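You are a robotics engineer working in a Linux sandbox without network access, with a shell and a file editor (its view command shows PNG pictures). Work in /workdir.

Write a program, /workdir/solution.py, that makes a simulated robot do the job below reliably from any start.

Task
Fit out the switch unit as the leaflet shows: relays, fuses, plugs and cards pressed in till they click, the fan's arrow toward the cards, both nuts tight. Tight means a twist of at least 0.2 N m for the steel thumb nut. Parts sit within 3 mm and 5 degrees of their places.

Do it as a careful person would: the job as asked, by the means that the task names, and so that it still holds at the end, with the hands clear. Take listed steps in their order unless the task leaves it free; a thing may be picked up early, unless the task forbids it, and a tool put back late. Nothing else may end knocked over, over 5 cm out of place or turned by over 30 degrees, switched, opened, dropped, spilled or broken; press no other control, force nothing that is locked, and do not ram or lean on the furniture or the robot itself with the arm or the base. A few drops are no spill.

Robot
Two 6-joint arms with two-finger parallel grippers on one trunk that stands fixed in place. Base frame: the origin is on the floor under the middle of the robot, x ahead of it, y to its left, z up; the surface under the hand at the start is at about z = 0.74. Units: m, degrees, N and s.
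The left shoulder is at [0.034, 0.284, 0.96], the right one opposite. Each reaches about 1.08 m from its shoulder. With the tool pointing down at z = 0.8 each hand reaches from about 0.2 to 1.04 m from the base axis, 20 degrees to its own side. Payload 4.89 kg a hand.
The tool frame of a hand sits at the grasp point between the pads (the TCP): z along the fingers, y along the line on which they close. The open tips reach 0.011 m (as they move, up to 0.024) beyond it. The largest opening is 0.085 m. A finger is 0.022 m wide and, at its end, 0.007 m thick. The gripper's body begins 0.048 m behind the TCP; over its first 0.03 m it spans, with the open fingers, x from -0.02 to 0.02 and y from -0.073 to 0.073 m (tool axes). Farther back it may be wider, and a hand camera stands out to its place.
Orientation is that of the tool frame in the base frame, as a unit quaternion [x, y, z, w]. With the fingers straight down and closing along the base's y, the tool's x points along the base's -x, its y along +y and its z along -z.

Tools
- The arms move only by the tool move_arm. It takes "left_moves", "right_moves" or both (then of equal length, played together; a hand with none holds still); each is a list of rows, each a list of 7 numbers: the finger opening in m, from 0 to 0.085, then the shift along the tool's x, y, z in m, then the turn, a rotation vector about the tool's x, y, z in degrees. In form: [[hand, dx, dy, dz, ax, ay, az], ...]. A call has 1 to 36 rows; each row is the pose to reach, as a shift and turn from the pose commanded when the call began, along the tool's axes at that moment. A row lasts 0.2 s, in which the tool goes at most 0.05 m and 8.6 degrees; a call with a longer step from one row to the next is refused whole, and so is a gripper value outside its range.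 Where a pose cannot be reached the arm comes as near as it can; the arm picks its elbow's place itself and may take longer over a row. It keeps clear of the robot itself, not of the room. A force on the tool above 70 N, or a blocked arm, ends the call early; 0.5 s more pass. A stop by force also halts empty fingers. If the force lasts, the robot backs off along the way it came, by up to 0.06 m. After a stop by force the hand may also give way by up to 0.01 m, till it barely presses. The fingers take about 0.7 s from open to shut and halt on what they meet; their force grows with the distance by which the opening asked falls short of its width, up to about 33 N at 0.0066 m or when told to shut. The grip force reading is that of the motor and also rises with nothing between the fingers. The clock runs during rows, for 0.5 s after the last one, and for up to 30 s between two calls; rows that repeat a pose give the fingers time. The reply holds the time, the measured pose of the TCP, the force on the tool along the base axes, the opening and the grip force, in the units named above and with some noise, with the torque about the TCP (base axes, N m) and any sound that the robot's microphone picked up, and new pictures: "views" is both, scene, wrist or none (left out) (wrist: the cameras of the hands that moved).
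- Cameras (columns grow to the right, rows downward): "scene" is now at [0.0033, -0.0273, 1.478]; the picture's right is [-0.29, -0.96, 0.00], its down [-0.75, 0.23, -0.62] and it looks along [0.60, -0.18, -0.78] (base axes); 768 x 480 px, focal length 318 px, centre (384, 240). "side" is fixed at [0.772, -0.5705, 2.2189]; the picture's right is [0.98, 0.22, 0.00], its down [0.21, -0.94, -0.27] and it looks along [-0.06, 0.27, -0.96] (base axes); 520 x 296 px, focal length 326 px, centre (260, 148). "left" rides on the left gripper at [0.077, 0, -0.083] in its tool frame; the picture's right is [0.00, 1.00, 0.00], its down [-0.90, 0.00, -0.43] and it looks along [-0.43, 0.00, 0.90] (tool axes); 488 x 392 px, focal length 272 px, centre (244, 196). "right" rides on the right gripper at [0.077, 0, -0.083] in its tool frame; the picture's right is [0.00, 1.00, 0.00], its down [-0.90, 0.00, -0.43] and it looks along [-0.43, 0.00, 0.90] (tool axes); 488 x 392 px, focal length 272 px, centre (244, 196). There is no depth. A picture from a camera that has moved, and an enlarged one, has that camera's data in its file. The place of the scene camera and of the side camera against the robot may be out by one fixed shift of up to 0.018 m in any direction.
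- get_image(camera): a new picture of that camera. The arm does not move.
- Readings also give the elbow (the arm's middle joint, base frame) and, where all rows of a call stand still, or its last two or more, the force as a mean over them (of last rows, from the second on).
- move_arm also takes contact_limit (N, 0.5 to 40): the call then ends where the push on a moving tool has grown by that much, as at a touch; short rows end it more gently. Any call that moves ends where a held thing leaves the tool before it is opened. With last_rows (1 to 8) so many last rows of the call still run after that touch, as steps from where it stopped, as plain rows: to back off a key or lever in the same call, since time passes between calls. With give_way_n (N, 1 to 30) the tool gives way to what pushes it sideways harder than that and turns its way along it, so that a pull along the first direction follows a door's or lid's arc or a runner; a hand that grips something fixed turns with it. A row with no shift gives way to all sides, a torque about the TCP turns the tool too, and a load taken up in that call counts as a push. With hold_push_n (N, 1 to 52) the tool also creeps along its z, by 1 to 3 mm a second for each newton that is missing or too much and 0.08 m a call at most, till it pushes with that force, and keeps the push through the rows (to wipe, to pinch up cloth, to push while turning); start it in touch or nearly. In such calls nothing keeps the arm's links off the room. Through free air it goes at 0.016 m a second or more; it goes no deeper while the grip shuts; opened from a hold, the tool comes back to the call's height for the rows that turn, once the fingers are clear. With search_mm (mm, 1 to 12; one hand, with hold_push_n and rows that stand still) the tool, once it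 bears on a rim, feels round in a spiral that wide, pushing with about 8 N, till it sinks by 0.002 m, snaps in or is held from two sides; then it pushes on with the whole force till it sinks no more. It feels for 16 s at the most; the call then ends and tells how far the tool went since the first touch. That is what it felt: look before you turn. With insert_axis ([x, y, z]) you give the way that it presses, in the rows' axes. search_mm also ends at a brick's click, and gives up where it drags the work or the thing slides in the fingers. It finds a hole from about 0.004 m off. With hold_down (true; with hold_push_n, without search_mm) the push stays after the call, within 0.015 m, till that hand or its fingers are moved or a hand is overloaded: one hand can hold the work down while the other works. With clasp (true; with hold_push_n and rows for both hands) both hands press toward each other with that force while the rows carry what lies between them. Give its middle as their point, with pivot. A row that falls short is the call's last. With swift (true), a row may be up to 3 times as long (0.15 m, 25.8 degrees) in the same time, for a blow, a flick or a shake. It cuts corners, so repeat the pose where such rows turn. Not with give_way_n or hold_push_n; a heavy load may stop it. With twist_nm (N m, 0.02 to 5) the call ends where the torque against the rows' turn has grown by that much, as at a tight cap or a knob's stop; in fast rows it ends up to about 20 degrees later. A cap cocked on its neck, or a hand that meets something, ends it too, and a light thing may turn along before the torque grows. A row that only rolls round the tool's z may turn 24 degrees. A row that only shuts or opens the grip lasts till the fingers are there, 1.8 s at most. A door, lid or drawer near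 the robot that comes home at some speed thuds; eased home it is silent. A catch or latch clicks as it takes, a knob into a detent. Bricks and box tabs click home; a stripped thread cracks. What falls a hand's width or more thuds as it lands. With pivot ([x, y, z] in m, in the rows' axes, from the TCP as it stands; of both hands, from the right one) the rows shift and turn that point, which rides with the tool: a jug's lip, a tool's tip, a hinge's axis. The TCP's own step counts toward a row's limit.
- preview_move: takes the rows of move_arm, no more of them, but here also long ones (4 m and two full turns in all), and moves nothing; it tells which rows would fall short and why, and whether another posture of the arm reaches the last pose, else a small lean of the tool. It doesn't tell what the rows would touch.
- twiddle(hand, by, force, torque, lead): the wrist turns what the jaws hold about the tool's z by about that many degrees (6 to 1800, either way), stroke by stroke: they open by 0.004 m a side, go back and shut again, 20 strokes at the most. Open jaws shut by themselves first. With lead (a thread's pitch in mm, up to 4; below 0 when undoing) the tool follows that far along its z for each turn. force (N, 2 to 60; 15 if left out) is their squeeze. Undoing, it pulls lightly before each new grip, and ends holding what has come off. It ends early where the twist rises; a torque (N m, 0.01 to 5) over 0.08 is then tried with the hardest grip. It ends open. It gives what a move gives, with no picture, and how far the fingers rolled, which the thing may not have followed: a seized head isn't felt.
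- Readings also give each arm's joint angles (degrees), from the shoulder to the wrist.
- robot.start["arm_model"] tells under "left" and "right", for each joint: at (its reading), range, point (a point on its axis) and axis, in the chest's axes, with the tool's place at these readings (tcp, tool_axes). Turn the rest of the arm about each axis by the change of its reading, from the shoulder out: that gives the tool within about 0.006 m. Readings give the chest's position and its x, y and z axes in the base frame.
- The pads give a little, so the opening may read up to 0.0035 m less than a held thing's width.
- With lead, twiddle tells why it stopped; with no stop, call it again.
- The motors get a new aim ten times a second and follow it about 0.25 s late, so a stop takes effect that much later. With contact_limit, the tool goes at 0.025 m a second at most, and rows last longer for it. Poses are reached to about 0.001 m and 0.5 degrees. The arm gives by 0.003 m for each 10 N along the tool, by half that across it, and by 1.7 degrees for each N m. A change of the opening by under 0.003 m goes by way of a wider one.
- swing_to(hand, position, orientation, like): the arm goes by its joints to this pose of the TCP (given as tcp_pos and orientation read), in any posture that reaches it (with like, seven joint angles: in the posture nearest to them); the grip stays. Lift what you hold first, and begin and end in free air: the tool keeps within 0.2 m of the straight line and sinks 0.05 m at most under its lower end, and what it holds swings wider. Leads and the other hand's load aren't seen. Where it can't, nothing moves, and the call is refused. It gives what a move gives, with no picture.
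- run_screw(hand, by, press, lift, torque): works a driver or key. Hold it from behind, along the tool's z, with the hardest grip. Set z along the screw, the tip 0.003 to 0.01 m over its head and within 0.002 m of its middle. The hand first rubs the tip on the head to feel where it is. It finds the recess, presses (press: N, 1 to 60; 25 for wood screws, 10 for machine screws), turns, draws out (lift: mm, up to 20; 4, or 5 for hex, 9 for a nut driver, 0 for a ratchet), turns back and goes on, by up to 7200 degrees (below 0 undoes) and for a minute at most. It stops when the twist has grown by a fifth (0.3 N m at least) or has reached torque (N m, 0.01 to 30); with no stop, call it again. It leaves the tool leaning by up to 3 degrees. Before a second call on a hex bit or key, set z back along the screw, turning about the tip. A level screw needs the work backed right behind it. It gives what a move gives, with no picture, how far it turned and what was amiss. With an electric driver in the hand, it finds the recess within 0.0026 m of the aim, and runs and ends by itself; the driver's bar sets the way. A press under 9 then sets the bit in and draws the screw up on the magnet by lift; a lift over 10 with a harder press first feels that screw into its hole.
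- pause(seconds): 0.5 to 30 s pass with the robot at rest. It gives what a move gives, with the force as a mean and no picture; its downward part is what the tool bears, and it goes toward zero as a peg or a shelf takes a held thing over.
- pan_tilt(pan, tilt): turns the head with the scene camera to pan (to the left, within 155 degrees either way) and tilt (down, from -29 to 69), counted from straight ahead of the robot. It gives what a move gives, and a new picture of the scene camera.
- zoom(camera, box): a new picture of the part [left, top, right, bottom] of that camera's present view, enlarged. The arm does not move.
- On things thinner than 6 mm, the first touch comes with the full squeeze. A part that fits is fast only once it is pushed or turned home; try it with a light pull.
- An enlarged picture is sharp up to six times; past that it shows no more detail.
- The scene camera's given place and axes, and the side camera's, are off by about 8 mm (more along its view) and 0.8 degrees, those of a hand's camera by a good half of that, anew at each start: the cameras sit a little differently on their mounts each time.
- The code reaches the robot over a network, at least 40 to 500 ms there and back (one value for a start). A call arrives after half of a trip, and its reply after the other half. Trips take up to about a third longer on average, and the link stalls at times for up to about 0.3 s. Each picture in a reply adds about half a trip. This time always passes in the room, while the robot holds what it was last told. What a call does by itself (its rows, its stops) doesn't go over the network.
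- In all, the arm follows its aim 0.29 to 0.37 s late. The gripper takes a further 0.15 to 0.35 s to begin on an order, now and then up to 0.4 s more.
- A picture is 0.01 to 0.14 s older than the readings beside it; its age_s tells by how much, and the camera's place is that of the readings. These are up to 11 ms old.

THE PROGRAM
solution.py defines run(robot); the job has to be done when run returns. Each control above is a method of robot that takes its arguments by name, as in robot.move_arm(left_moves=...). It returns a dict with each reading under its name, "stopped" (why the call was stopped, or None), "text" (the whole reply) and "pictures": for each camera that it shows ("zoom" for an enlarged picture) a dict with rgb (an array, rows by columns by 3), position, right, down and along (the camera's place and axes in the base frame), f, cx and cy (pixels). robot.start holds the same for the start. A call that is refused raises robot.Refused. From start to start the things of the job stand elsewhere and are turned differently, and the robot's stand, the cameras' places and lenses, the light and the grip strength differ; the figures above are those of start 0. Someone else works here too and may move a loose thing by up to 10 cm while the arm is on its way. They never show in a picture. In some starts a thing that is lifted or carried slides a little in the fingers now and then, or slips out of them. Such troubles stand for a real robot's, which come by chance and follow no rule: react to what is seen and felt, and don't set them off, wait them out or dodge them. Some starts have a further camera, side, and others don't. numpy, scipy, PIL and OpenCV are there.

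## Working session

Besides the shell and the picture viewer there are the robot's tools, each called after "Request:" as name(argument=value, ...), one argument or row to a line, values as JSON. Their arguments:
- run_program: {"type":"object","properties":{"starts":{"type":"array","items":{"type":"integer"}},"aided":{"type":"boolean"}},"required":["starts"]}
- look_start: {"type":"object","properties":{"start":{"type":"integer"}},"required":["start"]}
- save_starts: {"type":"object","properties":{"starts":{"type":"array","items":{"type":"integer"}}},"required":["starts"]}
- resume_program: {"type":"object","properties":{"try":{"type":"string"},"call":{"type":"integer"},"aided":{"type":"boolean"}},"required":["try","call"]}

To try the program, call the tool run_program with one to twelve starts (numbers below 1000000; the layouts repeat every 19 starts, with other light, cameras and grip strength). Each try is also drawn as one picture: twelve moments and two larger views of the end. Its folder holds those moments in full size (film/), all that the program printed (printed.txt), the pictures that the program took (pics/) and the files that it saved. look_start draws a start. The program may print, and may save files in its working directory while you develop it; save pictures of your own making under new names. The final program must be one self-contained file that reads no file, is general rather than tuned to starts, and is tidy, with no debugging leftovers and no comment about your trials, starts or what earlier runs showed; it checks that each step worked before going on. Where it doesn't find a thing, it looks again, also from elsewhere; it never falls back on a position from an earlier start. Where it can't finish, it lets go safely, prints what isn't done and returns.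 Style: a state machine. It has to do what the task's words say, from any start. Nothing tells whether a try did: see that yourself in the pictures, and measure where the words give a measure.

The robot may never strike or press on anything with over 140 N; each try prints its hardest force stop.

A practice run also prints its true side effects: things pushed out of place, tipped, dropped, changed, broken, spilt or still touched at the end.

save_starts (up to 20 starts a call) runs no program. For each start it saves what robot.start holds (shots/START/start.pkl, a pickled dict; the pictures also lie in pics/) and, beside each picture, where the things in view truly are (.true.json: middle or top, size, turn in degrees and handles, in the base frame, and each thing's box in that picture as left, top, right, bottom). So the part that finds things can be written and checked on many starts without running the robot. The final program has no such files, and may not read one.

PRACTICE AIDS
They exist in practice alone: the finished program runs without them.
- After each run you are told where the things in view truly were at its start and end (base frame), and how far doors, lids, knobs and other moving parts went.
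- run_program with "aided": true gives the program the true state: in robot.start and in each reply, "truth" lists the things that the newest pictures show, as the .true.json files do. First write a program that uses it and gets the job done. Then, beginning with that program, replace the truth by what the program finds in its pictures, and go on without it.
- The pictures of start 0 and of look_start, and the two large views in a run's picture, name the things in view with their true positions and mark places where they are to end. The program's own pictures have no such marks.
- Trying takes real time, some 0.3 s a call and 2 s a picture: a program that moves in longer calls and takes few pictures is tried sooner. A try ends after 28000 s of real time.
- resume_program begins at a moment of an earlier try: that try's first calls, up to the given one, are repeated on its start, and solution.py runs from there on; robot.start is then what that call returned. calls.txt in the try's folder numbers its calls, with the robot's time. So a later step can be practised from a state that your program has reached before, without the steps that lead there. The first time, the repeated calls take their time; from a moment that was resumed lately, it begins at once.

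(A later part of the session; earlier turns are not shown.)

```bash
cd /workdir; cat src/e_world.py src/f_pilot.py src/g_calibration.py src/i_scout.py
```

```text
# ---------------------------------------------------------------- what is known of the bench

class Piece:
    """One part: its pose (None while it is missing or in a hand) and the place it has been fitted in."""

    def __init__(self, kind):
        self.kind, self.pose, self.merit, self.place, self.held = kind, None, 0.0, None, False
        self.last_seen = None

    @property
    def heart(self):
        return apply(self.pose, self.kind.heart)

    def lose(self, near):
        self.pose, self.merit, self.place, self.held, self.last_seen = None, 0.0, None, False, near

    @property
    def loose(self):
        return self.pose is not None and self.place is None

    @property
    def missing(self):
        return self.pose is None and not self.held


class World:
    def __init__(self, unit):
        self.unit = unit
        self.leaflet = shift(0.09, 0.135)
        self.tray, self.rack = Piece(KIT_TRAY), Piece(RACK)
        self.parts = [Piece(step.kind) for step in LEAFLET_STEPS]
        self.pieces = [self.tray, self.rack, *self.parts]
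        self.decoys = collections.defaultdict(list)

    @property
    def bench(self):
        return self.unit @ shift(z=-BOARD_HEIGHT)

    @property
    def level(self):
        return self.unit[2, 3] - BOARD_HEIGHT

    @property
    def stand(self):
        return LEAFLET, self.bench @ self.leaflet @ LEAFLET_LEAN

    def on_bench(self, points):
        """Which points are over the bench and not under the leaflet."""
        x, y, _ = np.moveaxis(apply(inverse(self.bench), points), -1, 0)
        across, behind, _ = np.moveaxis(apply(inverse(self.bench @ self.leaflet), points), -1, 0)
        under = (np.abs(across) < LEAFLET.hi[0, 0]) & (behind > 0)
        return (x > BENCH_X[0]) & (x < BENCH_X[1]) & (y > BENCH_Y[0]) & (y < BENCH_Y[1]) & ~under

    def piece_of(self, kind):
        return next(piece for piece in self.pieces if piece.kind is kind)

    def things(self, without=None):
        """All that stands on the bench, each as (shape, pose)."""
        known = [piece for piece in self.pieces if piece is not without and piece.pose is not None]
        return [(UNIT, self.unit), self.stand] + [(piece.kind.shape, piece.pose) for piece in known]

    def obstacles(self, without=None, sunk=0.0):
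        return Obstacles([(BENCH, shift(z=-sunk) @ self.bench), *self.things(without)])


# ---------------------------------------------------------------- moving about

TRAVEL_GAP = 0.02
CLUTTER_HEIGHT = 0.05
LOOKS = np.concatenate([turn(Z, side) @ turn(Y, tilt) @ turn(Z, np.arange(0, 360, 30.0)) @ DOWN
                        for tilt in (0, 14, 28, 40) for side in range(0, 360 if tilt else 1, 45)])


def room(arm, poses, obstacles, opening, enough, load=None):
    """The least gap that the hand, the wrist and a load, given as (shape, pose in the hand), leave at each pose."""
    gaps = np.minimum(obstacles.clearance(gripper(opening), poses, enough),
                      obstacles.nearest(arm.wrist_points(poses)).min(-1) - WRIST_RADIUS)
    return gaps if load is None else np.minimum(gaps, obstacles.clearance(load[0], poses @ load[1], enough))


class Pilot:
    """Takes one hand at a time about the bench, clear of what is known; the other waits aside."""

    def __init__(self, rig, world):
        self.rig, self.world, self.active = rig, world, None

    @staticmethod
    def parking(arm):
        return arm.with_roll(np.array([0.36, 0.62 * arm.side, 1.12]), -Z, 0.0)

    def park(self):
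        if self.active is not None:
            self.travel(self.active, self.parking(self.active), WIDE)
            self.active = None

    def route(self, arm, target, opening, load):
        """Corners of the lowest way up, across and down to the target that keeps clear of everything."""
        start = arm.pose
        ends = np.array([start, target])
        layers = self.world.obstacles(), Obstacles([(BENCH, shift(z=CLUTTER_HEIGHT) @ self.world.bench)])

        def gaps(poses):
            return np.array([room(arm, poses, obstacles, opening, TRAVEL_GAP, load) for obstacles in layers])

        tight = gaps(ends).T[..., None] - 1.5 * MM

        def raised(T, height):
            T = shift(z=height - T[2, 3]) @ T
            while arm.reserve(T) < 0.005 and length(T[:2, 3] - arm.base[:2]) > 0.5:
                T = arm.with_roll(T[:3, 3] + 0.01 * unit_vector((arm.base - T[:3, 3]) * (1, 1, 0)), T[:3, 2], arm.roll(T))
            return T

        best, best_gap = None, -np.inf
        for height in np.arange(ends[:, 2, 3].min(), 1.25, 0.03):
            corners = [raised(T, height) for T in ends if height > T[2, 3] + 0.01] + [target]
            way = np.array([T for A, B in zip([start] + corners, corners) for T in arm.between(A, B, 0.015, 6)])
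            wanted = np.full(len(way), TRAVEL_GAP - 1.5 * MM)
            for end, gap in zip(ends, tight):
                away = length(way[:, :2, 3] - end[:2, 3]) + 0.1 * np.radians(gap_between(way, end)[1])
                wanted = np.minimum(wanted, gap + 0.4 * away)
            gap = min((gaps(way) - wanted).min(), arm.reserve(way).clip(-0.022).min() + 0.011)
            if gap >= 0:
                return corners
            if gap > best_gap:
                best, best_gap = corners, gap
        if best_gap < -0.012:
            raise Setback("no free way for the hand")
        return best

    def travel(self, arm, target, opening=None, load=None):
        if arm is not self.active:
            self.park()
            self.active = arm
        widest = arm.width if load else max(arm.width, opening or 0)
        reply = arm.move(*self.route(arm, target, widest, load), opening=opening, swift=load is None)
        if reply["stopped"]:
            raise Setback(reply["stopped"])
        if length(arm.read("force")) > 10:
            raise Setback("the hand has met something")
        if gap_between(arm.pose, target)[0] > 0.025:
            raise Setback("the arm fell short")

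    def look(self, point, distance, wish=None, arms=None, without=None):
        """Bring a hand camera to face the point from above; wish(arm, tools, cameras) adds to each pose's cost."""
        cameras = LOOKS @ CAMERA_MOUNT
        cameras = np.concatenate([pose(point - cameras[:, :3, 2] * distance * far, cameras[:, :3, :3])
                                  for far in (1, 1.3, 1.7)])
        tools = cameras @ inverse(CAMERA_MOUNT)
        hidden = first_hits(point, cameras[:, :3, 3] - point, self.world.things(without))[0] < 1
        basic = 3 * (length(cameras[:, :3, 3] - point) / distance - 1) + (lean(cameras) / 22) ** 2 + 6 * hidden
        choices = []
        for arm in arms or self.rig.arms:
            usable = np.flatnonzero((arm.reserve(tools) > 0.01) & (lean(cameras) < 55)
                                    & (tools[:, 2, 3] > self.world.level + 0.13))
            cost = basic + arm.effort(arm.pose, tools) + 2 * (arm is not self.active)
            cost = cost + (wish(arm, tools, cameras) if wish else 0)
            usable = usable[np.argsort(cost[usable])][:120]
            usable = usable[room(arm, tools[usable], self.world.obstacles(), WIDE, 0.03) >= 0.025] if len(usable) else []
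            choices += [(cost[i], arm, tools[i]) for i in usable[:1]]
        if not choices:
            raise Setback("no place to look from")
        _, arm, tool = min(choices, key=lambda choice: choice[0])
        self.travel(arm, tool, WIDE)
        return arm


# ---------------------------------------------------------------- finding the unit and calibrating the cameras

BENCH_LEVEL = 0.74


def spot_unit(rig):
    """The unit's rough pose, and a clear view of the head camera that agrees with it."""
    for arm in rig.arms:
        arm.move(Pilot.parking(arm), opening=WIDE, swift=True)
    for pan in (None, 0, -30, 30, -60, 60):
        reply = rig.call("get_image", camera="scene") if pan is None else rig.call("pan_tilt", pan=pan, tilt=48)
        view = View(reply["pictures"]["scene"])
        unit = find_board(view, BENCH_LEVEL + BOARD_HEIGHT)
        if unit is not None:
            seen, _ = fit_pose(UNIT, [view], unit, (15, 15, 15, 0.7, 0.7, 1), (0.008, 0.005, 0.003))
            view.pose = unit @ inverse(seen) @ view.pose
            return unit, view
    raise Setback("the switch unit is not in sight")


def locate_leaflet(world, view):
    """Slide the pattern of the leaflet's drawings over the head camera's view till it fits."""
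    points = plan_grid(turn(X, 90), (-0.205, 0.21), (0.035, 0.3), 7 * MM).reshape(-1, 3)
    pattern = np.any([np.all((points[:, ::2] > lo) & (points[:, ::2] < hi), 1) for lo, hi in map(spans, DRAWINGS)], 0)
    pattern = pattern - pattern.mean()
    darkness = -cv2.GaussianBlur(view.smooth.mean(2), (0, 0), 1)

    def agreement(T):
        seen = sample(darkness, view.project(apply(world.bench @ T @ LEAFLET_LEAN, points))[None])[0]
        return seen @ pattern / (seen.std() + 0.02)

    for scale, count in ((1, 9), (0.5, 2), (0.25, 2), (0.12, 2), (0.06, 2)):
        steps = np.array(list(itertools.product(range(-count, count + 1), range(-4, 5), range(-4, 5)))) * scale
        world.leaflet = max(world.leaflet @ pose(steps * (0.018, 0.012, 0)) @ turn(Z, steps[:, 2] * 4.0), key=agreement)


def balance(arm, view, world):
    """Set the camera's colour gains so that the bench in front of the unit has its own colour."""
    points = plan_grid(world.bench, (-0.4, 0.4), (-0.4, 0.1), 0.01).reshape(-1, 3)
    points = points[view.inside(view.project(points), 5)]
    points = points[view.unhidden(points, world.things())]
    if len(points) > 50:
        arm.gains = arm.gains * TABLE_COLOUR / np.median(sample(view.smooth, view.project(points)[None])[0], 0)


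def fit_cameras(world, sights, reaches):
    """Fit the unit's pose and the errors of the cameras' mounts to the sights, each (arm, view)."""
    arms = list(dict.fromkeys(arm for arm, _ in sights))
    slack = [0.01, 0.01, 0.003, 0.03] + [0.005, 0.005, 0.005, 0.01, 0.01, 0.01] * len(arms)

    def errors(x):
        return {arm: arm.camera_error @ nudge(x[4 + 6 * i:]) for i, arm in enumerate(arms)}

    def poses(x):
        mounts = errors(x)
        return world.unit @ nudge([*x[:3], 0, 0, x[3]]), [view.stated @ mounts[arm] for arm, view in sights]

    x, quality = fit(UNIT, [view for _, view in sights], poses, slack, reaches)
    world.unit, cameras = poses(x)
    for arm, error in errors(x).items():
        arm.camera_error = error
    for (_, view), camera in zip(sights, cameras):
        view.pose = camera
    return quality


def calibrate(pilot):
    """Look at the unit with each hand from several sides. Returns the views."""
    world, sights = pilot.world, []
    for arm in sorted(pilot.rig.arms, key=lambda arm: length(arm.base - world.unit[:3, 3])):
        for distance, roll, along in ((0.32, 0, 0.02), (0.2, 80, 0.1), (0.2, -10, 0.08), (0.24, -120, 0.1)):
            point = apply(world.unit, (-arm.side * along, -0.04, 0.025))
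            pilot.look(point, distance, lambda _, tools, __: np.abs(arm.roll(tools) + arm.side * roll) / 10, [arm])
            if not any(arm is seen for seen, _ in sights):
                balance(arm, arm.picture(), world)
            sights.append((arm, arm.picture()))
            if len(sights) == 1:
                guesses = [world.unit @ shift(x * MM, y * MM) for x in range(-48, 49, 12) for y in range(-60, 61, 15)]
                fits = [fit_pose(UNIT, [sights[0][1]], T, (10, 10, 0.01, 0.01, 0.01, 2), (0.012, 0.005)) for T in guesses]
                world.unit = max(fits, key=lambda result: result[1])[0]
        quality = fit_cameras(world, sights, (0.012, 0.006, 0.003, 0.0015, 0.001))
    if quality < 0.3:
        raise Setback("the unit doesn't look as it should")
    return [view for _, view in sights]


# ---------------------------------------------------------------- looking at the bench

class Scout:
    """Looks over the bench with the hand cameras and keeps the world up to date."""

    def __init__(self, pilot):
        self.pilot, self.world = pilot, pilot.world

    def sweep(self, distance, views=(), near=None, radius=np.inf):
        """Yield views till they and the given ones show each bit of the bench, within a radius of a point, twice."""
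        world = self.world
        cells = plan_grid(world.bench @ shift(z=0.012), (BENCH_X[0], 0.62), BENCH_Y, 0.03).reshape(-1, 3)
        cells = cells[world.on_bench(cells)]
        if near is not None:
            cells = cells[length(cells - near) < radius]
        cells[Obstacles([(UNIT, world.unit)]).nearest(cells) == 0, 2] += BOARD_HEIGHT
        need = np.where(apply(inverse(world.bench), cells)[:, 0] < 0.5, 2.0, 1.0)
        close = length(cells[:, None] - cells) < 0.4 * distance

        def covered(view):
            return (view.inside(view.project(cells), 15) & view.unhidden(cells, world.things())
                    & (length(cells - view.pose[:3, 3]) < 1.55 * distance))

        def loss(arm, tools, cameras):
            local = apply(inverse(cameras), cells[need > 0])
            across, down = np.moveaxis(local[..., :2] / local[..., 2:], -1, 0)
            seen = (np.abs(across) < 0.8) & (down > -0.65) & (down < 0.15) & (length(local) < 1.55 * distance)
            gain = seen @ need[need > 0]
            return -6 * gain / max(gain.max(), 1)

        need = (need - sum(covered(view) for view in views)).clip(0)
        while (close @ need).max() > 0.25 * close.sum(1).max():
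            wanted = close @ need
            here = self.pilot.active.pose[:3, 3] if self.pilot.active else cells.mean(0)
            target = np.argmax((wanted > 0.25 * close.sum(1).max()) * (wanted / wanted.max() - 3 * length(cells - here) + 9))
            try:
                view = self.pilot.look(cells[target], distance, loss).picture()
            except Setback:
                need[close[target]] = 0
                continue
            need = (need - np.maximum(covered(view), 0.5 * close[target])).clip(0)
            yield view

    def close_up(self, piece, wish=None, unlike=()):
        """An enlarged, slanting view of a piece, from another side than the views that it is to be unlike."""
        point, radius = apply(piece.pose, piece.kind.shape.middle), piece.kind.shape.radius
        ways = [unit_vector(view.pose[:3, 3] - point) for view in unlike]

        def cost(arm, tools, cameras):
            apart = sum(ramp(angle_of(-cameras[:, :3, 2] @ way), 40, 15) for way in ways)
            return 8 * apart + 2 * ramp(lean(cameras), 22, 0) + (wish(arm, tools, cameras) if wish else 0)

        return self.pilot.look(point, 0.14 + radius, cost, without=piece).picture(point, 2.4 * radius + 0.03)

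    def refresh(self, distance, near=None, radius=np.inf):
        """Look the bench over again, or a part of it, and take in what has changed."""
        views = list(self.sweep(distance, near=near, radius=radius))
        forget_absent(self.world, views)
        discover(self.world, views)

    def inspect(self, piece):
        """Settle from two close-ups what lies where the piece was seen, and just how. Returns them if it is the piece."""
        world, kind, point = self.world, piece.kind, piece.heart
        views = [self.close_up(piece)]
        views.append(self.close_up(piece, unlike=views))
        match = identify(world, kind.colour, point, views, piece)
        if kind is FILTER and piece.pose[2, 2] > 0.99:
            match = max(match, sharpen(Match(FILTER, piece.pose, 1.0, 0.6), views, world, piece), key=merit)
        log("inspect", piece, match)
        if not merit(match):
            world.decoys[kind.colour].append(point)
            piece.lose(point)
            return None
        owner = piece if match.kind is kind else min(
            (other for other in world.pieces if other.kind is match.kind and other.place is None), key=lambda p: p.merit)
        piece.pose, piece.merit, piece.last_seen = owner.pose, 0.0, point
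        owner.pose, owner.merit = match.pose, 1.0
        return views if owner is piece else None

    def standing(self, piece):
        """How far a fitted piece stands above its seat; None if it isn't in its place."""
        shape, things = piece.kind.shape, self.world.things(piece)
        views = [self.pilot.active.picture(apply(piece.pose, shape.middle), 2.2 * shape.radius + 0.02)]
        while True:
            T, quality = max((fit_pose(shape, views, shift(z=up * MM) @ piece.pose, (0.4, 0.4, 2, 1.5, 1.5, 1.5),
                                       (3 * MM, 1.5 * MM, MM), things) for up in (0, 3, 7)), key=lambda result: result[1])
            offset = apply(T, shape.middle) - apply(piece.pose, shape.middle)
            there = quality > 0.25 and length(offset[:2]) < 2 * MM and gap_between(T, piece.pose)[1] < 4
            log("standing", piece, offset, T, quality, views)
            if there and abs(offset[2]) < HOME or len(views) == 3:
                return offset[2] if there else None
            views.append(self.close_up(piece, unlike=views))
```

```bash
cd /workdir; cat src/h_finder.py; cat tmp/meas.py
```

```text
# ---------------------------------------------------------------- finding the parts

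LOOKALIKES = {"green": ("board",), "black": ("dull", "grey", "white", "board"),
              "grey": ("dull", "black", "white", "board", "green"), "white": ("dull", "grey")}
SEARCH_ORDER = ([CARDS[3]], [CARDS[2]], [CARDS[0]], [RACK, KIT_TRAY, FAN], PLUGS, [BAR, RELAYS[1], FUSES[3]],
                [RELAYS[0], FUSES[0]], [FUSES[1]], [FUSES[2]], [CARDS[1]], [FILTER], [NUT])
HEIGHTS = np.array([0.008, 0.022, 0.038, 0.06, 0.084])
CELL = 0.004
FLAT, FREE = np.array([1, 1, 0, 0, 0, 1]), np.ones(6)
RANDOM = np.random.default_rng(0)
ANY_WAY_UP = pose(rotation=Rotation.random(1200, RANDOM).as_matrix())

# A kind at a pose: the area (mm²) in the pictures that speaks for it, that area's share of all that
# speaks, and the share of its edges that were found.
Match = collections.namedtuple("Match", "kind pose area purity quality", defaults=[None, None, 0.0, 0.0, 0.0])


class Sight:
    """A view beside what the known things should show in it."""

    def __init__(self, view, world, without=None):
        self.view = view
        depths, self.colours = view.render(world.things(without))
        self.depths = cv2.erode(depths, np.ones((2, 2)))
        self.colours[~world.on_bench(view.on_level(view.coarse, world.level)) & (self.colours == "none")] = "print"
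        self._evidence = {}

    def evidence(self, colour):
        """Per pixel, from -1 to 1: against the colour, or for it where nothing known accounts for it."""
        if colour not in self._evidence:
            known = np.isin(self.colours, (colour, "print", "hand", *LOOKALIKES.get(colour, ()))).astype(np.float32)
            known = cv2.resize(cv2.dilate(known, np.ones((3, 3))), tuple(self.view.size.tolist()))
            like = self.view.mask(colour)
            against = (1 - like) * (1 - 0.7 * self.view.mask("vivid") * (1 - known))
            if colour == "grey":
                against *= 1 - self.view.mask("dark")
            self._evidence[colour] = np.minimum(like - against, 1 - known).astype(np.float32)
        return self._evidence[colour]

    def read(self, local, colour):
        """The evidence at rows of points given in the camera's frame; none for hidden ones."""
        pixels = self.view.pixels(local)
        seen = self.view.inside(pixels) & (local[..., 2] < sample(self.depths, (pixels - 1) / STRIDE) + 2 * MM)
        return sample(self.evidence(colour), pixels) * seen

    def weigh(self, kind, poses):
        """Per pose: the area (mm²) that the evidence is for less that which it is against, and both added."""
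        points, normals, colours, shows = kind.shape.skin
        relative = inverse(self.view.pose) @ poses
        eyes = unit_vector(inverse(relative)[:, :3, 3] - kind.shape.middle)
        areas = (eyes @ normals.T).clip(0) * shows[(eyes @ SIDES.T).argmax(1)]
        local = apply(relative.astype(np.float32), points.astype(np.float32))
        votes = []
        for colour in np.unique(colours):
            vote = self.read(local[:, colours == colour], colour) * areas[:, colours == colour]
            votes.append(vote if colour in (kind.colour, "black") else vote + 1.5 * vote.clip(0))
        votes = np.hstack(votes)
        return np.array([votes.sum(1), np.abs(votes).sum(1)])


def best_views(views, point, radius, things, count=4):
    """The views that show most of what is within the radius of the point."""
    points = point + radius * SIDES[SIDES[:, 2] > 0.25][::3]
    shares = [(view.inside(view.project(points), 4) & view.unhidden(points, things)).mean() for view in views]
    costs = [length(view.pose[:3, 3] - point) / view.f / (share + 0.01) for view, share in zip(views, shares)]
    return [views[i] for i in np.argsort(costs) if shares[i] > 0.3][:count]


def spots(world, sights, kinds):
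    """Middles of the patches in the kinds' colour that nothing known accounts for, the clearest first."""
    tallest = max(apply(kind.rests, kind.shape.points)[..., 2].max() for kind in kinds)
    grids = np.array([plan_grid(world.bench @ shift(z=height), BENCH_X, BENCH_Y, CELL)
                      for height in HEIGHTS[HEIGHTS < tallest + 0.028]], np.float32)
    net, total = np.zeros((2, *grids.shape[:3]))
    for sight in sights:
        votes = sight.read(apply(inverse(sight.view.pose).astype(np.float32), np.vstack(grids)), kinds[0].colour)
        net, total = net + votes.reshape(net.shape), total + np.abs(votes).reshape(net.shape)
    strength = np.where(net > 0.3 * (total + 0.5), net, 0)
    solid = cv2.morphologyEx(strength.any(0).astype(np.uint8), cv2.MORPH_OPEN, np.ones((2, 2)), anchor=(0, 0))
    _, labels, stats, _ = cv2.connectedComponentsWithStats(solid)
    found = []
    for label in np.flatnonzero(stats[1:, cv2.CC_STAT_AREA] >= 8) + 1:
        weights = strength[:, labels == label].ravel() + 1e-9
        if stats[label, cv2.CC_STAT_AREA] * CELL ** 2 < 12 * max(kind.shape.radius for kind in kinds) ** 2:
            middle = np.average(grids[:, labels == label].reshape(-1, 3), 0, weights)
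            found.append((np.sort(weights)[-60:].sum(), middle))
    return [middle for _, middle in sorted(found, key=lambda pair: -pair[0])]


def climb(kind, sights, poses, spread, freedom, floor):
    """The few best, unlike matches near the poses; `freedom` scales the shifts and turns that are tried."""
    shape = kind.shape

    def weigh(candidates):
        return sum(sight.weigh(kind, candidates) for sight in sights)

    def leaders(candidates, areas, count):
        chosen = []
        for i in np.argsort(-areas)[:20 * count]:
            distance, angle = gap_between(candidates[chosen], (candidates[i] @ kind.twins)[:, None])
            if len(chosen) < count and not np.any((angle < 25) & (distance < shape.radius)):
                chosen.append(i)
        return candidates[chosen]

    areas = weigh(poses)[0]
    for count, scale in zip((24, 16, 10, 6, 4, 3, 3, 3), spread * 0.72 ** np.arange(8)):
        poses = leaders(poses, areas, count)
        size = len(poses), int(sum(freedom) * max(4, 30 / len(poses))), 2, 3
        steps = RANDOM.normal(size=size) * (RANDOM.random(size) < 0.5) * scale * (np.arange(size[1]) > 0)[:, None, None]
        steps = (steps @ poses[:, None, :3, :3].swapaxes(-1, -2)).reshape(*size[:2], 6) * freedom
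        turns = Rotation.from_rotvec(steps[..., 3:].reshape(-1, 3) * 1.2 / shape.radius).as_matrix()
        middles = apply(poses, shape.middle)[:, None]
        trials = pose(middles + steps[..., :3], turns.reshape(steps.shape[:2] + (3, 3))) @ pose(-middles) @ poses[:, None]
        trials[..., 2, 3] += (floor - apply(trials, shape.points)[..., 2].min(-1)).clip(0)
        areas = weigh(trials.reshape(-1, 4, 4))[0].reshape(steps.shape[:2])
        poses, areas = trials[np.arange(len(poses)), areas.argmax(1)], areas.max(1)
    net, total = weigh(poses)
    swollen = poses @ pose(shape.middle, np.eye(3) * 1.5) @ pose(-shape.middle)
    net -= (weigh(swollen)[0] * 1.5 ** 2 - net).clip(0)
    return [Match(kind, T, area, area / (whole + 30)) for T, area, whole in zip(poses, net, total)]


def lying_matches(kind, sights, point, level):
    """Matches of a kind that rests on the bench and is seen at the point."""
    eye = sights[0].view.pose[:3, 3]
    poses = (turn(Z, np.arange(0, 360, 15.0))[:, None] @ kind.rests).reshape(-1, 4, 4)
    middles = apply(poses, kind.heart) + Z * level
    seen = eye + (point - eye) * ((middles[:, 2] - eye[2]) / (point[2] - eye[2]))[:, None]
    poses = np.concatenate([pose((at - middles) * (1, 1, 0) + Z * level) @ poses for at in (seen, point)])
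    return climb(kind, sights, poses, kind.shape.radius / 5, FLAT, level - MM)


def leaning_matches(kind, sights, point, level):
    """Matches of a kind that is at the point, propped up in any way."""
    turns = ANY_WAY_UP[kind.off_rest(ANY_WAY_UP) < 50]
    matches = climb(kind, sights, pose(point) @ turns @ pose(-kind.heart), kind.shape.radius / 5, FREE, level)
    return [match for match in matches if kind.off_rest(match.pose) < 55]


def is_flat(kind, T, level):
    """Does the part rest on the bench in one of its usual ways?"""
    return kind.off_rest(T) < 1 and np.abs(kind.rests[:, 2, 3] + level - T[2, 3]).min() < 0.5 * MM


def sharpen(match, views, world, without=None):
    """The match with its pose refined on the edges."""
    reach = max(3 * MM, match.kind.shape.radius / 12)
    slack = (reach / MM,) * 2 + ((0.01, 0.01, 0.01, 6) if is_flat(match.kind, match.pose, world.level) else (3, 6, 6, 6))
    T, quality = fit_pose(match.kind.shape, views, match.pose, slack, (reach, reach / 2, 1.2 * MM), world.things(without))
    return match._replace(pose=T, quality=quality)


def sharpest(matches, sights, world, without=None):
    """Of the matches that explain about as much as the best, the one whose edges fit, with its marks in place."""
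    matches, views = sorted(matches, key=lambda match: -match.area), [sight.view for sight in sights]
    rivals = [sharpen(match, views, world, without) for match in matches[:4] if match.area > max(0.8 * matches[0].area, 0)]
    best = max(rivals, key=lambda match: match.area * (match.quality + 0.3), default=Match())
    if best.kind is None:
        return best
    guises = best.pose @ best.kind.guises
    truest = sum(sight.weigh(best.kind, guises)[0] for sight in sights).argmax()
    return sharpen(best._replace(pose=guises[truest]), views, world, without) if truest else best


def identify(world, colour, point, views, without=None):
    """The kind and pose that best explain a patch of colour."""
    things = world.things(without)
    kinds = list(dict.fromkeys(p.kind for p in world.pieces if p.kind.colour == colour and p.place is None))
    views = best_views(views, point, 0.7 * min(kind.shape.radius for kind in kinds), things)
    if not views:
        return Match()
    sights = [Sight(view, world, without) for view in views]
    matches = sorted((match for kind in kinds for match in lying_matches(kind, sights, point, world.level)),
                     key=lambda match: -match.area)
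    obstacles, flat = Obstacles(things), matches[0]
    ways = unit_vector(np.array([view.pose[:3, 3] - point for view in views]))
    if angle_of((ways @ ways.T).min()) > 15:
        for kind in list(dict.fromkeys(match.kind for match in matches if match.kind.faces))[:2]:
            if obstacles.nearest(point) < kind.shape.radius + 0.005 or flat.purity < 0.6:
                for match in leaning_matches(kind, sights, point, world.level):
                    propped = obstacles.clearance(kind.shape, match.pose[None], 0.01)[0] < 3 * MM
                    matches.append(match._replace(area=match.area / (1.1 if propped else 1.6)))
    best = sharpest(matches, sights, world, without)
    log(colour, point, best, matches, len(views))
    return best


def merit(match):
    """Above zero for a match that can be believed, about 0.5 for a clear one."""
    return match.purity * match.quality if match.purity > 0.35 and match.quality > 0.28 else 0.0


def locate_rack(world, views):
    """Find the rack under the cards that stand in it."""
    racked = [piece.pose for piece in world.parts if piece.kind in CARDS and piece.loose and piece.pose[2, 2] > 0.99]
    seen = best_views(views, racked[0][:3, 3] + Z * 0.03, 0.09, world.things()) if racked else []
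    if not seen:
        return
    starts = np.array([shift(*T[:2, 3], world.level) @ turn(Z, heading(T)) @ shift(-x * MM)
                       for T in racked for x in RACK_SLOT_X])
    misses = length(apply(starts, np.outer(RACK_SLOT_X, X * MM))[:, :, None] - [T[:3, 3] for T in racked]).min(1).max(1)
    sights = [Sight(view, world) for view in seen]
    match = sharpest(climb(RACK, sights, starts[misses < misses.min() + 0.012], MM, FLAT, world.level), sights, world)
    log('rack', racked[0][:3, 3], match, [], len(seen))
    world.rack.pose = match.pose


def read_rack(world, views):
    """Look for the missing cards and the filter in the rack's free slots."""
    for piece in [piece for piece in world.parts if piece.missing and piece.kind in (*CARDS, FILTER)]:
        others = [other.pose[:3, 3] for other in world.parts if other.pose is not None] + [np.zeros(3)]
        found = [Match()]
        for slot in [world.rack.pose @ shift(x * MM, 0, RACK_FLOOR * MM) for x in RACK_SLOT_X]:
            seen = best_views(views, apply(slot, Z * 0.07), 0.03, world.things())
            if seen and length(others - slot[:3, 3]).min() > 0.015:
                sights = [Sight(view, world) for view in seen]
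                matches = [Match(FILTER, slot, 1.0, 0.5)] if piece.kind is FILTER else climb(
                    piece.kind, sights, slot @ RACK.twins, 2 * MM, FLAT, world.level)
                found.append(sharpest(matches, sights, world))
                log('slot', slot[:3, 3], found[-1], [], len(seen))
        best = max(found, key=merit)
        piece.pose, piece.merit = best.pose, merit(best)


def discover(world, views):
    """Account for the patches of colour in the views with missing pieces; a clearer match ousts a doubtful one."""
    for kinds in SEARCH_ORDER:
        if RACK in kinds and world.rack.missing:
            locate_rack(world, views)
        if RACK in kinds and not world.rack.missing:
            read_rack(world, views)
        wanted, tried = [piece for piece in world.pieces if piece.missing and piece.kind in kinds], [np.zeros(3)]
        while any(piece.missing or piece.merit < 0.3 for piece in wanted) and len(tried) < 10:
            fresh = [point for point in spots(world, [Sight(view, world) for view in views], [p.kind for p in wanted])
                     if length(tried + world.decoys[kinds[0].colour] - point).min() > 0.012]
            if not fresh:
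                break
            tried.append(fresh[0])
            match = identify(world, kinds[0].colour, fresh[0], views)
            for piece in sorted((p for p in wanted if p.kind is match.kind), key=lambda p: p.loose * p.merit)[:1]:
                if merit(match) > piece.loose * piece.merit:
                    piece.pose, piece.merit = match.pose, merit(match)


def purity_at(kind, T, sights):
    """From -1 to 1: how clearly the colours in the sights speak against the part at this pose, or for it."""
    net, total = sum((sight.weigh(kind, T[None])[:, 0] for sight in sights), np.zeros(2))
    return net / (total + 30)


def shown(world, piece, views):
    """False if the views speak against the piece being where it is thought to be."""
    seen = best_views(views, piece.heart, 0.5 * piece.kind.shape.radius, world.things(piece))
    purity = purity_at(piece.kind, piece.pose, [Sight(view, world, piece) for view in seen])
    log("  shown", piece.kind.name, len(seen), round(purity, 2))
    return purity > -0.1


def forget_absent(world, views):
    """Count as missing the loose pieces that the views don't show where they were."""
    for piece in [piece for piece in world.pieces if piece.loose]:
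        racked = piece.kind is FILTER and piece.pose[2, 2] > 0.99
        if world.rack.missing if racked else not shown(world, piece, views):
            piece.lose(piece.heart)
def slides_near(count, spread):
    steps = RANDOM.normal(size=(count, 3)) * (RANDOM.random((count, 3)) < 0.7) * spread
    return pose(steps * (MM, 0, MM)) @ turn(Y, steps[:, 1])

def held_pose(kind, view, world, held, width):
    shape, things, sight = kind.shape, world.things(), Sight(view, world)
    pads = view.tool @ shift(z=tip_reach(width) - 0.008)
    rest, expected = inverse(pads) @ view.tool @ held, view.tool @ held
    down = unit_vector(-pads[2, :3] * (1, 0, 1))
    edges = Edges(view, shape, expected, MM, things)
    slides = (pose(np.outer(np.arange(0, 34, 1.5), down * MM))[:, None] @ slides_near(90, (3, 8, 3))).reshape(-1, 4, 4)
    slides[::90] = pose(np.outer(np.arange(0, 34, 1.5), down * MM))
    points, tangents = (a[edges.index].astype(np.float32) for a in shape.edges)
    weights = 0.3 + np.abs(edges.normals[:, 1])
    weights /= weights.sum()
    area = sight.weigh(kind, expected[None])[1, 0] + 30
    for blur, count, spread in ((1.2, 16, (1.5, 3, 1.5)), (0.6, 6, (0.6, 1.2, 0.6)), (0.4, 4, None)):
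        relative = (inverse(view.pose) @ pads @ slides @ rest).astype(np.float32)
        field = view.edge_field(blur * MM * view.f / 0.13)
        scores = view.alignment(field, apply(relative, points), tangents @ relative[:, :3, :3].swapaxes(1, 2)) @ weights
        scores += CW * sight.weigh(kind, pads @ slides @ rest)[0] / area
        scores -= 0.002 * gap_between(slides, np.eye(4))[1]
        chosen = []
        for i in np.argsort(-scores)[:400]:
            distance, angle = gap_between(slides[chosen], slides[i])
            if len(chosen) < count and not np.any((distance < 2 * MM) & (angle < 4)):
                chosen.append(i)
        slides = slides[chosen]
        if spread:
            slides = np.concatenate([slides, (slides[:, None] @ slides_near(40, spread)).reshape(-1, 4, 4)])
    same = fit_pose(shape, [view], expected, (0.7, 0.3, 0.4, 0.3, 1.2, 0.3), (2.5 * MM, 1.2 * MM), things, view.tool)
    slid = [fit_pose(shape, [view], T, (1, 0.3, 1, 0.3, 2, 0.3), (1.5 * MM, MM), things, view.tool) for T in pads @ slides @ rest]
    res=[]
    for T,q in [same]+slid:
        e=Edges(view,shape,T,MM,things)
        w=e.pull(np.zeros(len(e.index)),0.3*MM)[1] if len(e.index) else np.zeros(0)
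        ny=np.abs(e.normals[:,1])
        S=inverse(pads)@T@inverse(rest)
        res.append((inverse(view.tool)@T,q,w.sum(),len(w),w@ny,ny.sum(),*(sight.weigh(kind,T[None])[:,0]/area),S[:3,3]@down*1000,length(np.cross(S[:3,3],down))*1000,rotation_vector(S)[1]))
    return res
CW=0.25
```

```bash
cd /workdir; cat src/j_planner.py src/k_hands.py
```

```text
# ---------------------------------------------------------------- choosing a grip

STEEPEST = 61
HOVER = 0.05
REGRIP_COST = 2.0

# Ways to hold a kind: the tool's poses in the part's frame, the widths between the pads, how poor each hold is.
Grips = collections.namedtuple("Grips", "poses widths flaws")
# What to do with a piece: the tool's pose as it grips, the piece's pose in the hand then, the widths of
# piece and opening, and how it is to rest on the bench afterwards (None: it goes to its place).
Plan = collections.namedtuple("Plan", "cost piece arm tool held width opening rest", defaults=[None] * 6)


@functools.lru_cache(maxsize=None)
def grips_of(kind):
    rows = []
    for axis, lo, hi in kind.faces:
        width, middle, sides = (hi - lo)[axis], (lo + hi) / 2, np.delete(hi - lo, axis)
        face = np.insert(plan_grid(np.eye(4), (-0.475, 0.5), (-0.475, 0.5), 0.05).reshape(-1, 3)[:, :2] * sides, axis, 0, 1)
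        across = pose(middle, np.roll(np.eye(3), axis - 1, 0))
        for frame in across @ turn(Y, np.arange(0, 360, 15.0)):
            x, _, z = (face @ frame[:3, :3]).T
            depths = z.max() + 2 * MM - np.cumsum(np.linspace(1, 4, 14)) * max(0.7 * MM, np.ptp(z) / 45)
            for aside, depth in itertools.product(np.array([0, -4, 4, -8, 8, -11, 11]) * MM, depths):
                covered = (np.abs(x - aside) < 0.011) & (z < depth) & (z > depth - 0.034)
                area = covered.mean() * sides.prod() / MM ** 2
                if area > 20:
                    off = face[covered].mean(0) * (1, 1, 0.25)
                    flaw = 60 / area + length(off) / 0.005 + abs(aside) / 0.03
                    tool = frame @ shift(aside, 0, depth - tip_reach(width))
                    rows += [(T, width, flaw) for T in (tool, tool @ turn(Z, 180))]
    grips = Grips(*map(np.array, zip(*rows)))
    keep = grips.flaws < 3.5
    for width in np.unique(grips.widths):
        some = grips.widths == width
        keep[some] &= Obstacles([(kind.shape, np.eye(4))]).clearance(gripper(width + 4 * MM), grips.poses[some], 0.002) > MM
    return Grips(*(column[keep] for column in grips))


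def steady_rests(kind, level):
    return (shift(z=level) @ kind.rests[:kind.steady, None] @ kind.twins[:4]).reshape(-1, 4, 4)


def way_out(tools):
    """The steepest direction in which open fingers leave what they held."""
    closing = tools[..., :3, 1]
    return unit_vector(Z - closing * closing[..., 2:])


def headroom(tools, width):
    """The height of the hand's lowest point."""
    corners = gripper(width).points
    return (tools[..., 2, :3] @ corners.T).min(-1) + tools[..., 2, 3]


def tight_cost(gap):
    """The cost of passing something at this gap."""
    return np.where(gap > 0.3 * MM, 5 * ramp(gap, 6 * MM, 0) ** 2, np.inf)


class Planner:
    """Finds the hand and the grip that take a piece to its place, or to a better rest on the bench."""

    def __init__(self, pilot):
        self.pilot, self.world, self.arms = pilot, pilot.world, pilot.rig.arms
        self.failures = []

    def open_costs(self, grips, T):
        """Per grip: its cost for a part at this pose, with nothing near but the bench."""
        tools = T @ grips.poses
        low = np.zeros(len(tools))
        for width in np.unique(grips.widths):
            low[grips.widths == width] = headroom(tools[grips.widths == width], width) - self.world.level
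        usable = (lean(tools) < STEEPEST) & (low > 1.2 * MM) & (np.abs(tools[:, 2, 1]) < 0.8)
        return np.where(usable, (lean(tools) / 50) ** 2 + ramp(low, 3 * MM, MM) + 3 * np.abs(tools[:, 2, 1]), np.inf)

    def costs_at(self, grips, T, costs, obstacles, plays):
        """Add what is near and each arm's reach to the costs; also gives the best of the plays (m) for each grip."""
        tools = T @ grips.poses
        reach = np.array([self.reach_costs(arm, tools, obstacles, np.isfinite(costs)) for arm in self.arms])
        crowding, leaflet = np.full((len(plays), len(tools)), np.inf), Obstacles([self.world.stand])
        for height in (0.06, 0.11, 0.16):
            some = np.flatnonzero(np.isfinite(reach).any(0))
            reach[:, some] += tight_cost(leaflet.clearance(gripper(WIDE), shift(z=height) @ tools[some], 0.012) / 2)
        for width, (row, play) in itertools.product(np.unique(grips.widths), enumerate(plays)):
            some = np.flatnonzero(np.isfinite(reach).any(0) & (grips.widths == width) & (width + play < WIDE))
            gaps = np.full(len(some), 6 * MM)
            for opening, away in ((width, 0), (width + play, 0), (width + play, 0.015), (width + play, 0.04)):
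                poses = pose(way_out(tools[some]) * away) @ tools[some]
                gaps = np.minimum(gaps, obstacles.clearance(gripper(opening), poses, 6 * MM))
                some, gaps = some[gaps > 0], gaps[gaps > 0]
            crowding[row, some] = tight_cost(gaps) + 0.5 * (max(plays) - play) / np.ptp(plays)
        return costs + reach + crowding.min(0), np.array(plays)[crowding.argmin(0)]

    def reach_costs(self, arm, tools, obstacles, wanted):
        costs, tools = np.full(len(tools), np.inf), tools[wanted]
        reserve = np.minimum(arm.reserve(tools), arm.reserve(shift(z=0.08) @ tools))
        wrist = obstacles.nearest(arm.wrist_points(tools)).min(-1) - WRIST_RADIUS
        cost = 2 * ramp(reserve, 0.05, 0) + (arm.roll(tools) / 200) ** 2 + 0.5 * ramp(tools[:, 1, 3] * arm.side, 0, -0.3)
        for other, failed in self.failures:
            distance, angle = gap_between(tools, failed)
            cost = cost + 1.5 * (other is arm) * (distance < 0.06) * ramp(angle, 50, 10)
        costs[wanted] = np.where((reserve > 0) & (wrist > 0.004), cost, np.inf)
        return costs

    def seat_costs(self, place, grips):
        """Per twin pose, arm and grip: the cost of fitting the part. Also the plays that let it go."""
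        rows = []
        for seat in self.world.unit @ place.seat @ place.kind.twins[:4]:
            leans = lean(seat @ grips.poses)
            limit = STEEPEST if place.clicks else 31 if place.kind is not NUT else 8
            costs = np.where(leans < limit, (leans / 28) ** 2, np.inf)
            rows.append(self.costs_at(grips, seat, costs, self.world.obstacles(), (3 * MM, 7 * MM)))
        return np.array([row[0] for row in rows]), np.array([row[1] for row in rows])

    def rest_costs(self, kind, seating):
        """Per steady rest and grip: the cost of putting the part down so, and of all that then follows."""
        grips = grips_of(kind)
        rests = steady_rests(kind, self.world.level)
        lying = np.array([self.open_costs(grips, T) for T in rests])
        onward = np.full(lying.shape, np.inf)
        for _ in range(3):
            rest_of_way = (grips.flaws + lying + np.minimum(seating, onward.min(0))).min(1)
            onward = lying + REGRIP_COST + rest_of_way[:, None]
        return rests, onward

    def plan(self, piece, place=None):
        """The cheapest way to get the piece to its place or, without one, out of the way.

        In a tight spot the fingers may come at it askew, and turn it as they close.
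        """
        grips, obstacles = grips_of(piece.kind), self.world.obstacles(piece, 5 * MM)
        seating = self.seat_costs(place, grips)[0].min(0) if place else np.zeros((2, 1))
        rests, onward = self.rest_costs(piece.kind, seating.min(0))
        best, heart = Plan(np.inf, piece), piece.heart
        for skew in (0, 15, -15, 30, -30, 42, -42):
            if skew and (best.cost < onward.min() + 3 + abs(skew) / 10 or piece.kind in (NUT, BAR)):
                break
            T = pose(heart) @ turn(Z, skew) @ pose(-heart) @ piece.pose
            after = np.minimum(seating + (0 if place and not skew else np.inf), onward.min(0))
            costs = grips.flaws + self.open_costs(grips, T) + np.where(np.isfinite(after).any(0), 0, np.inf)
            swept = 0.022 * np.sin(np.radians(abs(skew))) + 0.028 * (np.cos(np.radians(skew)) - 1)
            costs, plays = self.costs_at(grips, T, costs, obstacles, swept + np.array([5, 9, 16]) * MM)
            costs = costs + after + abs(skew) / 12 + [[0.2 * (arm is not self.pilot.active)] for arm in self.arms]
            side, i = np.unravel_index(costs.argmin(), costs.shape)
            if costs[side, i] < best.cost:
                rest = None if after[side, i] < onward[:, i].min() else rests[onward[:, i].argmin()]
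                best = Plan(costs[side, i], piece, self.arms[side], T @ grips.poses[i], inverse(grips.poses[i]),
                            grips.widths[i], grips.widths[i] + plays[i], rest)
        return best

    def plan_among(self, piece, place):
        """The plan for the piece or, if that is much easier, for a neighbour that is in its way."""
        best = self.plan(piece, place)
        cost = best.cost
        for other in [other for other in self.world.parts if other.loose and other is not piece]:
            gap = Obstacles([(other.kind.shape, other.pose)]).nearest(piece.heart)
            if cost > 11 and gap < piece.kind.shape.radius + 0.03:
                kept, other.pose = other.pose, None
                freed = self.plan(piece, place).cost
                other.pose = kept
                aside = self.plan(other) if freed < cost - 2 else Plan(np.inf, other)
                if freed + aside.cost / 3 < cost:
                    best, cost = aside, freed + aside.cost / 3
        return best

    def fitting(self, plan, place, held):
        """The part's pose in its place that suits the hand best, and the opening that lets it go there."""
        costs, plays = self.seat_costs(place, Grips(inverse(held)[None], np.array([plan.width]), np.zeros(1)))
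        costs = costs[:, self.arms.index(plan.arm), 0]
        if not np.isfinite(costs).any():
            return None, None
        return self.world.unit @ place.seat @ place.kind.twins[costs.argmin()], plan.width + plays[costs.argmin(), 0]

    def free_spot(self, plan, rest, held, place):
        """Where on the bench to put the part down, with room all round and in reach of both hands."""
        world, kind, arm = self.world, plan.piece.kind, plan.arm
        obstacles, wanted = world.obstacles(sunk=0.5), np.array([0.48, 0.3 * world.unit[1, 3], world.level])
        points = plan_grid(world.bench, (-0.4, 0.45), (-0.34, -0.1), 0.03).reshape(-1, 3)
        free = obstacles.nearest(points) - kind.shape.radius
        costs = 6 * ramp(free, 0.09, 0.01) + length(points - wanted) / 0.15
        points, costs = points[np.argsort(costs)[:12]], np.sort(costs)[:12]
        spots = (pose(points * (1, 1, 0))[:, None] @ turn(Z, np.arange(0, 360, 30.0)) @ rest).reshape(-1, 4, 4)
        tools = spots @ inverse(held)
        costs = np.repeat(costs, 12) + arm.effort(arm.pose, tools) / 10
        costs = self.costs_at(Grips(tools, np.full(len(tools), plan.width), None), np.eye(4), costs, obstacles, (0.01, 0.016))[0]
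        costs = costs[self.arms.index(arm)] + tight_cost(obstacles.clearance(kind.shape, spots, 6 * MM))
        if place is not None:
            grips = grips_of(kind)
            seating = self.seat_costs(place, grips)[0].min(0)
            then = grips.flaws + self.open_costs(grips, rest) + seating
            for side, i in [np.unravel_index(then.argmin(), then.shape)] * int(np.isfinite(then).any()):
                tools = spots @ grips.poses[i]
                costs += np.minimum(self.reach_costs(self.arms[side], tools, obstacles, np.isfinite(costs))
                                    + tight_cost(obstacles.clearance(gripper(0.05), tools, 0.02) - 0.014), 6)
        if not np.isfinite(costs).any():
            raise Setback("no free spot on the bench")
        return spots[costs.argmin()]

    def pressing(self, piece):
        """The hand, and its pose, whose shut fingertips rest best on top of a fitted part."""
        starts = np.array([(0, 0, 0.2), (0, 4 * MM, 0.2)])
        tops = starts - [Z * piece.kind.shape.cast(start, -Z[None])[0] for start in starts]
        turns = np.concatenate([turn(Z, np.arange(0, 360, 90.0)) @ turn(axis, tilt) @ DOWN
                                for axis, tilt in ((X, 0), (X, 15), (X, -15), (Y, 15), (Y, -15))])
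        poses = (pose(tops)[:, None] @ turns @ shift(z=-tip_reach(0))).reshape(-1, 4, 4)
        costs = self.costs_at(Grips(poses, np.zeros(len(poses)), None), shift(z=4 * MM) @ piece.pose,
                              lean(poses) / 10, self.world.obstacles(), (0, MM))[0]
        costs = costs + [[arm is not self.pilot.active] for arm in self.arms]
        if not np.isfinite(costs).any():
            raise Setback("no way to press the part")
        side, i = np.unravel_index(costs.argmin(), costs.shape)
        return self.arms[side], piece.pose @ poses[i]


# ---------------------------------------------------------------- handling a part

NUT_TORQUE = 0.3
NUT_PITCH = 1.0
SLIDES = np.array([shift(x * MM, 0, z * MM) @ turn(Y, angle)
                   for x in range(-8, 9, 2) for z in range(-4, 13, 2) for angle in range(-24, 25, 6)])


def back_out(arm, distance):
    """Draw the hand out from among things, as far as it can reach."""
    way = way_out(arm.pose)
    while distance > 0.02 and arm.reserve(pose(way * distance) @ arm.pose) < -0.008:
        distance -= 0.01
    return arm.move(pose(way * distance) @ arm.pose, step=0.02)


class Hold:
    """A piece on its way in one hand, following a plan. `held` is its pose in the tool frame."""

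    def __init__(self, pilot, plan):
        self.pilot, self.world, self.plan = pilot, pilot.world, plan
        self.arm, self.piece, self.kind, self.held = plan.arm, plan.piece, plan.piece.kind, plan.held

    @property
    def pose(self):
        return self.arm.pose @ self.held

    @property
    def firm(self):
        return -0.004 < self.arm.width - self.plan.width < 0.008

    def check(self, reply):
        if not self.firm or "left the tool" in str(reply["stopped"]):
            raise Setback(f"the {self.kind.name} has slipped out")

    def picture(self, T):
        return self.arm.picture(apply(T, self.kind.shape.middle), 2.2 * self.kind.shape.radius + 0.02)

    def take(self, views):
        """Make sure from above that the piece is still where the views showed it, then grip and lift it."""
        arm, piece, shape, tool = self.arm, self.piece, self.kind.shape, self.plan.tool
        self.pilot.travel(arm, pose(way_out(tool) * HOVER) @ tool, self.plan.opening)
        view = self.picture(piece.pose)
        seen, quality = fit_pose(shape, [view], piece.pose, (3, 3, 0.01, 0.01, 0.01, 4), (0.004, 0.002, 1.2 * MM),
                                 self.world.things(piece))
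        moved = length(apply(seen, shape.middle) - apply(piece.pose, shape.middle))
        purity = purity_at(self.kind, piece.pose, [Sight(view, self.world, piece)])
        log("hover", piece, seen, quality, purity)
        if moved > 3 * MM or quality + max(purity, -0.1) < 0.25:
            raise Setback(f"the {self.kind.name} is not where it was")
        better = sharpen(Match(self.kind, piece.pose), [*views, view], self.world, piece).pose
        tool = better @ inverse(piece.pose) @ tool
        above = pose(way_out(tool) * 0.012) @ tool
        arm.settle(pose(way_out(tool) * HOVER) @ tool, MM, 1)
        if arm.feel(above, 4)["stopped"] or arm.feel(tool, 3, 0.003)["stopped"] and gap_between(arm.pose, tool)[0] > 2 * MM:
            raise Setback("the fingers have met something")
        miss = inverse(arm.pose) @ tool
        self.held = shift(miss[0, 3], 0, miss[2, 3]) @ turn(Y, rotation_vector(miss)[1]) @ self.held
        arm.set_fingers(0)
        log("gripped", self)
        if not self.firm:
            raise Setback(f"the fingers have missed the {self.kind.name}")
        piece.pose, piece.held = None, True
        self.check(back_out(arm, HOVER))

    def measure(self):
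        """See how the piece lies between the pads; it can only have slid or turned in their plane."""
        view, shape = self.picture(self.pose), self.kind.shape
        things, sight = self.world.things(), Sight(view, self.world)
        pads = shift(z=tip_reach(self.plan.width) - 0.008)
        starts = view.tool @ pads @ SLIDES @ inverse(pads) @ self.held
        starts = starts[np.argsort(-sight.weigh(self.kind, starts)[0])[:4]]
        same = fit_pose(shape, [view], view.tool @ self.held, (0.7, 0.3, 0.4, 0.3, 1.5, 0.3), (2.5 * MM, 1.2 * MM), things, view.tool)
        slid = [fit_pose(shape, [view], T, (2, 0.3, 2, 0.3, 5, 0.3), (3 * MM, 1.5 * MM, MM), things, view.tool)
                for T in [same[0], *starts]]

        def belief(result):
            distance, angle = gap_between(result[0] @ pose(shape.middle), same[0] @ pose(shape.middle))
            return support(shape, view, result[0], things) / (1 if result is same else 1.2 + distance / 0.05 + angle / 100)

        T, quality = max([same, *slid], key=belief)
        log("measure", self, *same, T, quality)
        if quality < 0.15:
            raise Setback(f"the {self.kind.name} can't be made out in the hand")
        self.held = inverse(view.tool) @ T

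    def carry(self, T):
        try:
            self.pilot.travel(self.arm, T @ inverse(self.held), load=(self.kind.shape, self.held))
        finally:
            self.check(self.arm.rig.reading)

    def line_up(self, T):
        """Bring the piece exactly to a pose in free air."""
        self.carry(shift(z=0.012) @ T)
        self.measure()
        self.check(self.arm.move(T @ inverse(self.held)))
        self.arm.settle(T @ inverse(self.held), 0.4 * MM, 3)

    def lower(self, T, limit, step):
        """Sink the piece straight to the height of a pose, or till it meets the limit (N). Returns the height left."""
        self.check(self.arm.feel(shift(z=T[2, 3] - self.pose[2, 3]) @ self.arm.pose, limit, step))
        return self.pose[2, 3] - T[2, 3]

    def insert(self, place, seat):
        """Lower the piece into its place, feeling for the way in, and press it home. False if it stays out."""
        arm, force, clicks = self.arm, 24 if place.clicks else 10, self.arm.rig.clicks
        self.line_up(shift(z=place.depth + 5 * MM) @ seat)
        log("lined up", self, seat)
        for _ in range(3):
            before = self.pose[2, 3] - seat[2, 3]
            left = self.lower(shift(z=-2 * MM) @ seat, 6, 0.003) - 2 * MM
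            log("lowered", self, seat)
            if left > HOME:
                self.check(arm.search(min(force, 18), 3))
                left = self.pose[2, 3] - seat[2, 3]
                log("searched", self, seat)
            if left < HOME or left > before - MM:
                break
        if left > max(place.depth - 2.5 * MM, 4 * MM):
            return False
        left = self.lower(shift(z=-0.01) @ seat, force, 1.2 * MM) - 0.01
        log("pressed", self, seat)
        if place.clicks and left < HOME and arm.rig.clicks == clicks:
            return self.is_fast()
        return left < 6 * MM

    def is_fast(self):
        """Does the piece stay down under a light pull?"""
        arm, before = self.arm, self.arm.pose
        stopped = arm.feel(shift(z=4 * MM) @ before, 4, 0.7 * MM)["stopped"]
        log("pulled", self, before @ self.held)
        return bool(stopped) and self.firm and arm.pose[2, 3] < before[2, 3] + 2 * MM

    def start_nut(self, place, seat):
        """Set the nut on its stud and turn it till a light pull shows that the thread has caught."""
        arm, stud = self.arm, shift(z=place.depth) @ seat
        tool = arm.with_roll(stud[:3, 3], -Z, 160.0)
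        tool = pose(stud[:3, 3] - apply(tool, self.held[:3, 3])) @ tool
        self.line_up(shift(z=4 * MM) @ tool @ self.held)
        log("lined up", self, seat)
        self.lower(shift(z=-5 * MM) @ stud, 2, 1.5 * MM)
        log("lowered", self, seat)
        self.check(arm.play([arm.pose] * 5, hold_push_n=3))
        for _ in range(2):
            self.check(arm.spin(160, self.held[:3, 3], 3))
            log("spun", self, seat)
        arm.move(arm.pose)
        return self.is_fast()

    def set_down(self, spot):
        self.carry(shift(z=0.025) @ spot)
        self.lower(shift(z=-0.012) @ spot, 2.5, 0.003)
        self.release(self.plan.width + 0.014)
        back_out(self.arm, HOVER)

    def release(self, opening):
        self.piece.pose, self.piece.held = self.pose, False
        self.arm.set_fingers(opening)


def tighten(arm):
    """Run down the nut between the open fingers. True once it takes the torque."""
    for _ in range(5):
        reply = arm.rig.call("twiddle", hand=arm.name, by=900, force=15, torque=NUT_TORQUE, lead=NUT_PITCH)
        arm.opening = arm.width
        log("twiddled", arm, reply)
        if reply["stopped"]:
            return "torque asked for" in reply["stopped"]
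    return False


def press(pilot, arm, tool, force):
    """Press on a part with shut fingertips, which touch it at this pose of the tool."""
    pilot.travel(arm, shift(z=0.02) @ tool, 0.0)
    arm.settle(shift(z=0.02) @ tool)
    arm.feel(shift(z=-0.003) @ tool, 3, 0.003)
    log("touched", arm, tool)
    arm.feel(shift(z=-0.02) @ arm.pose, force, 1.2 * MM)
    log("tip pressed", arm, tool)
    back_out(arm, 0.04)
```

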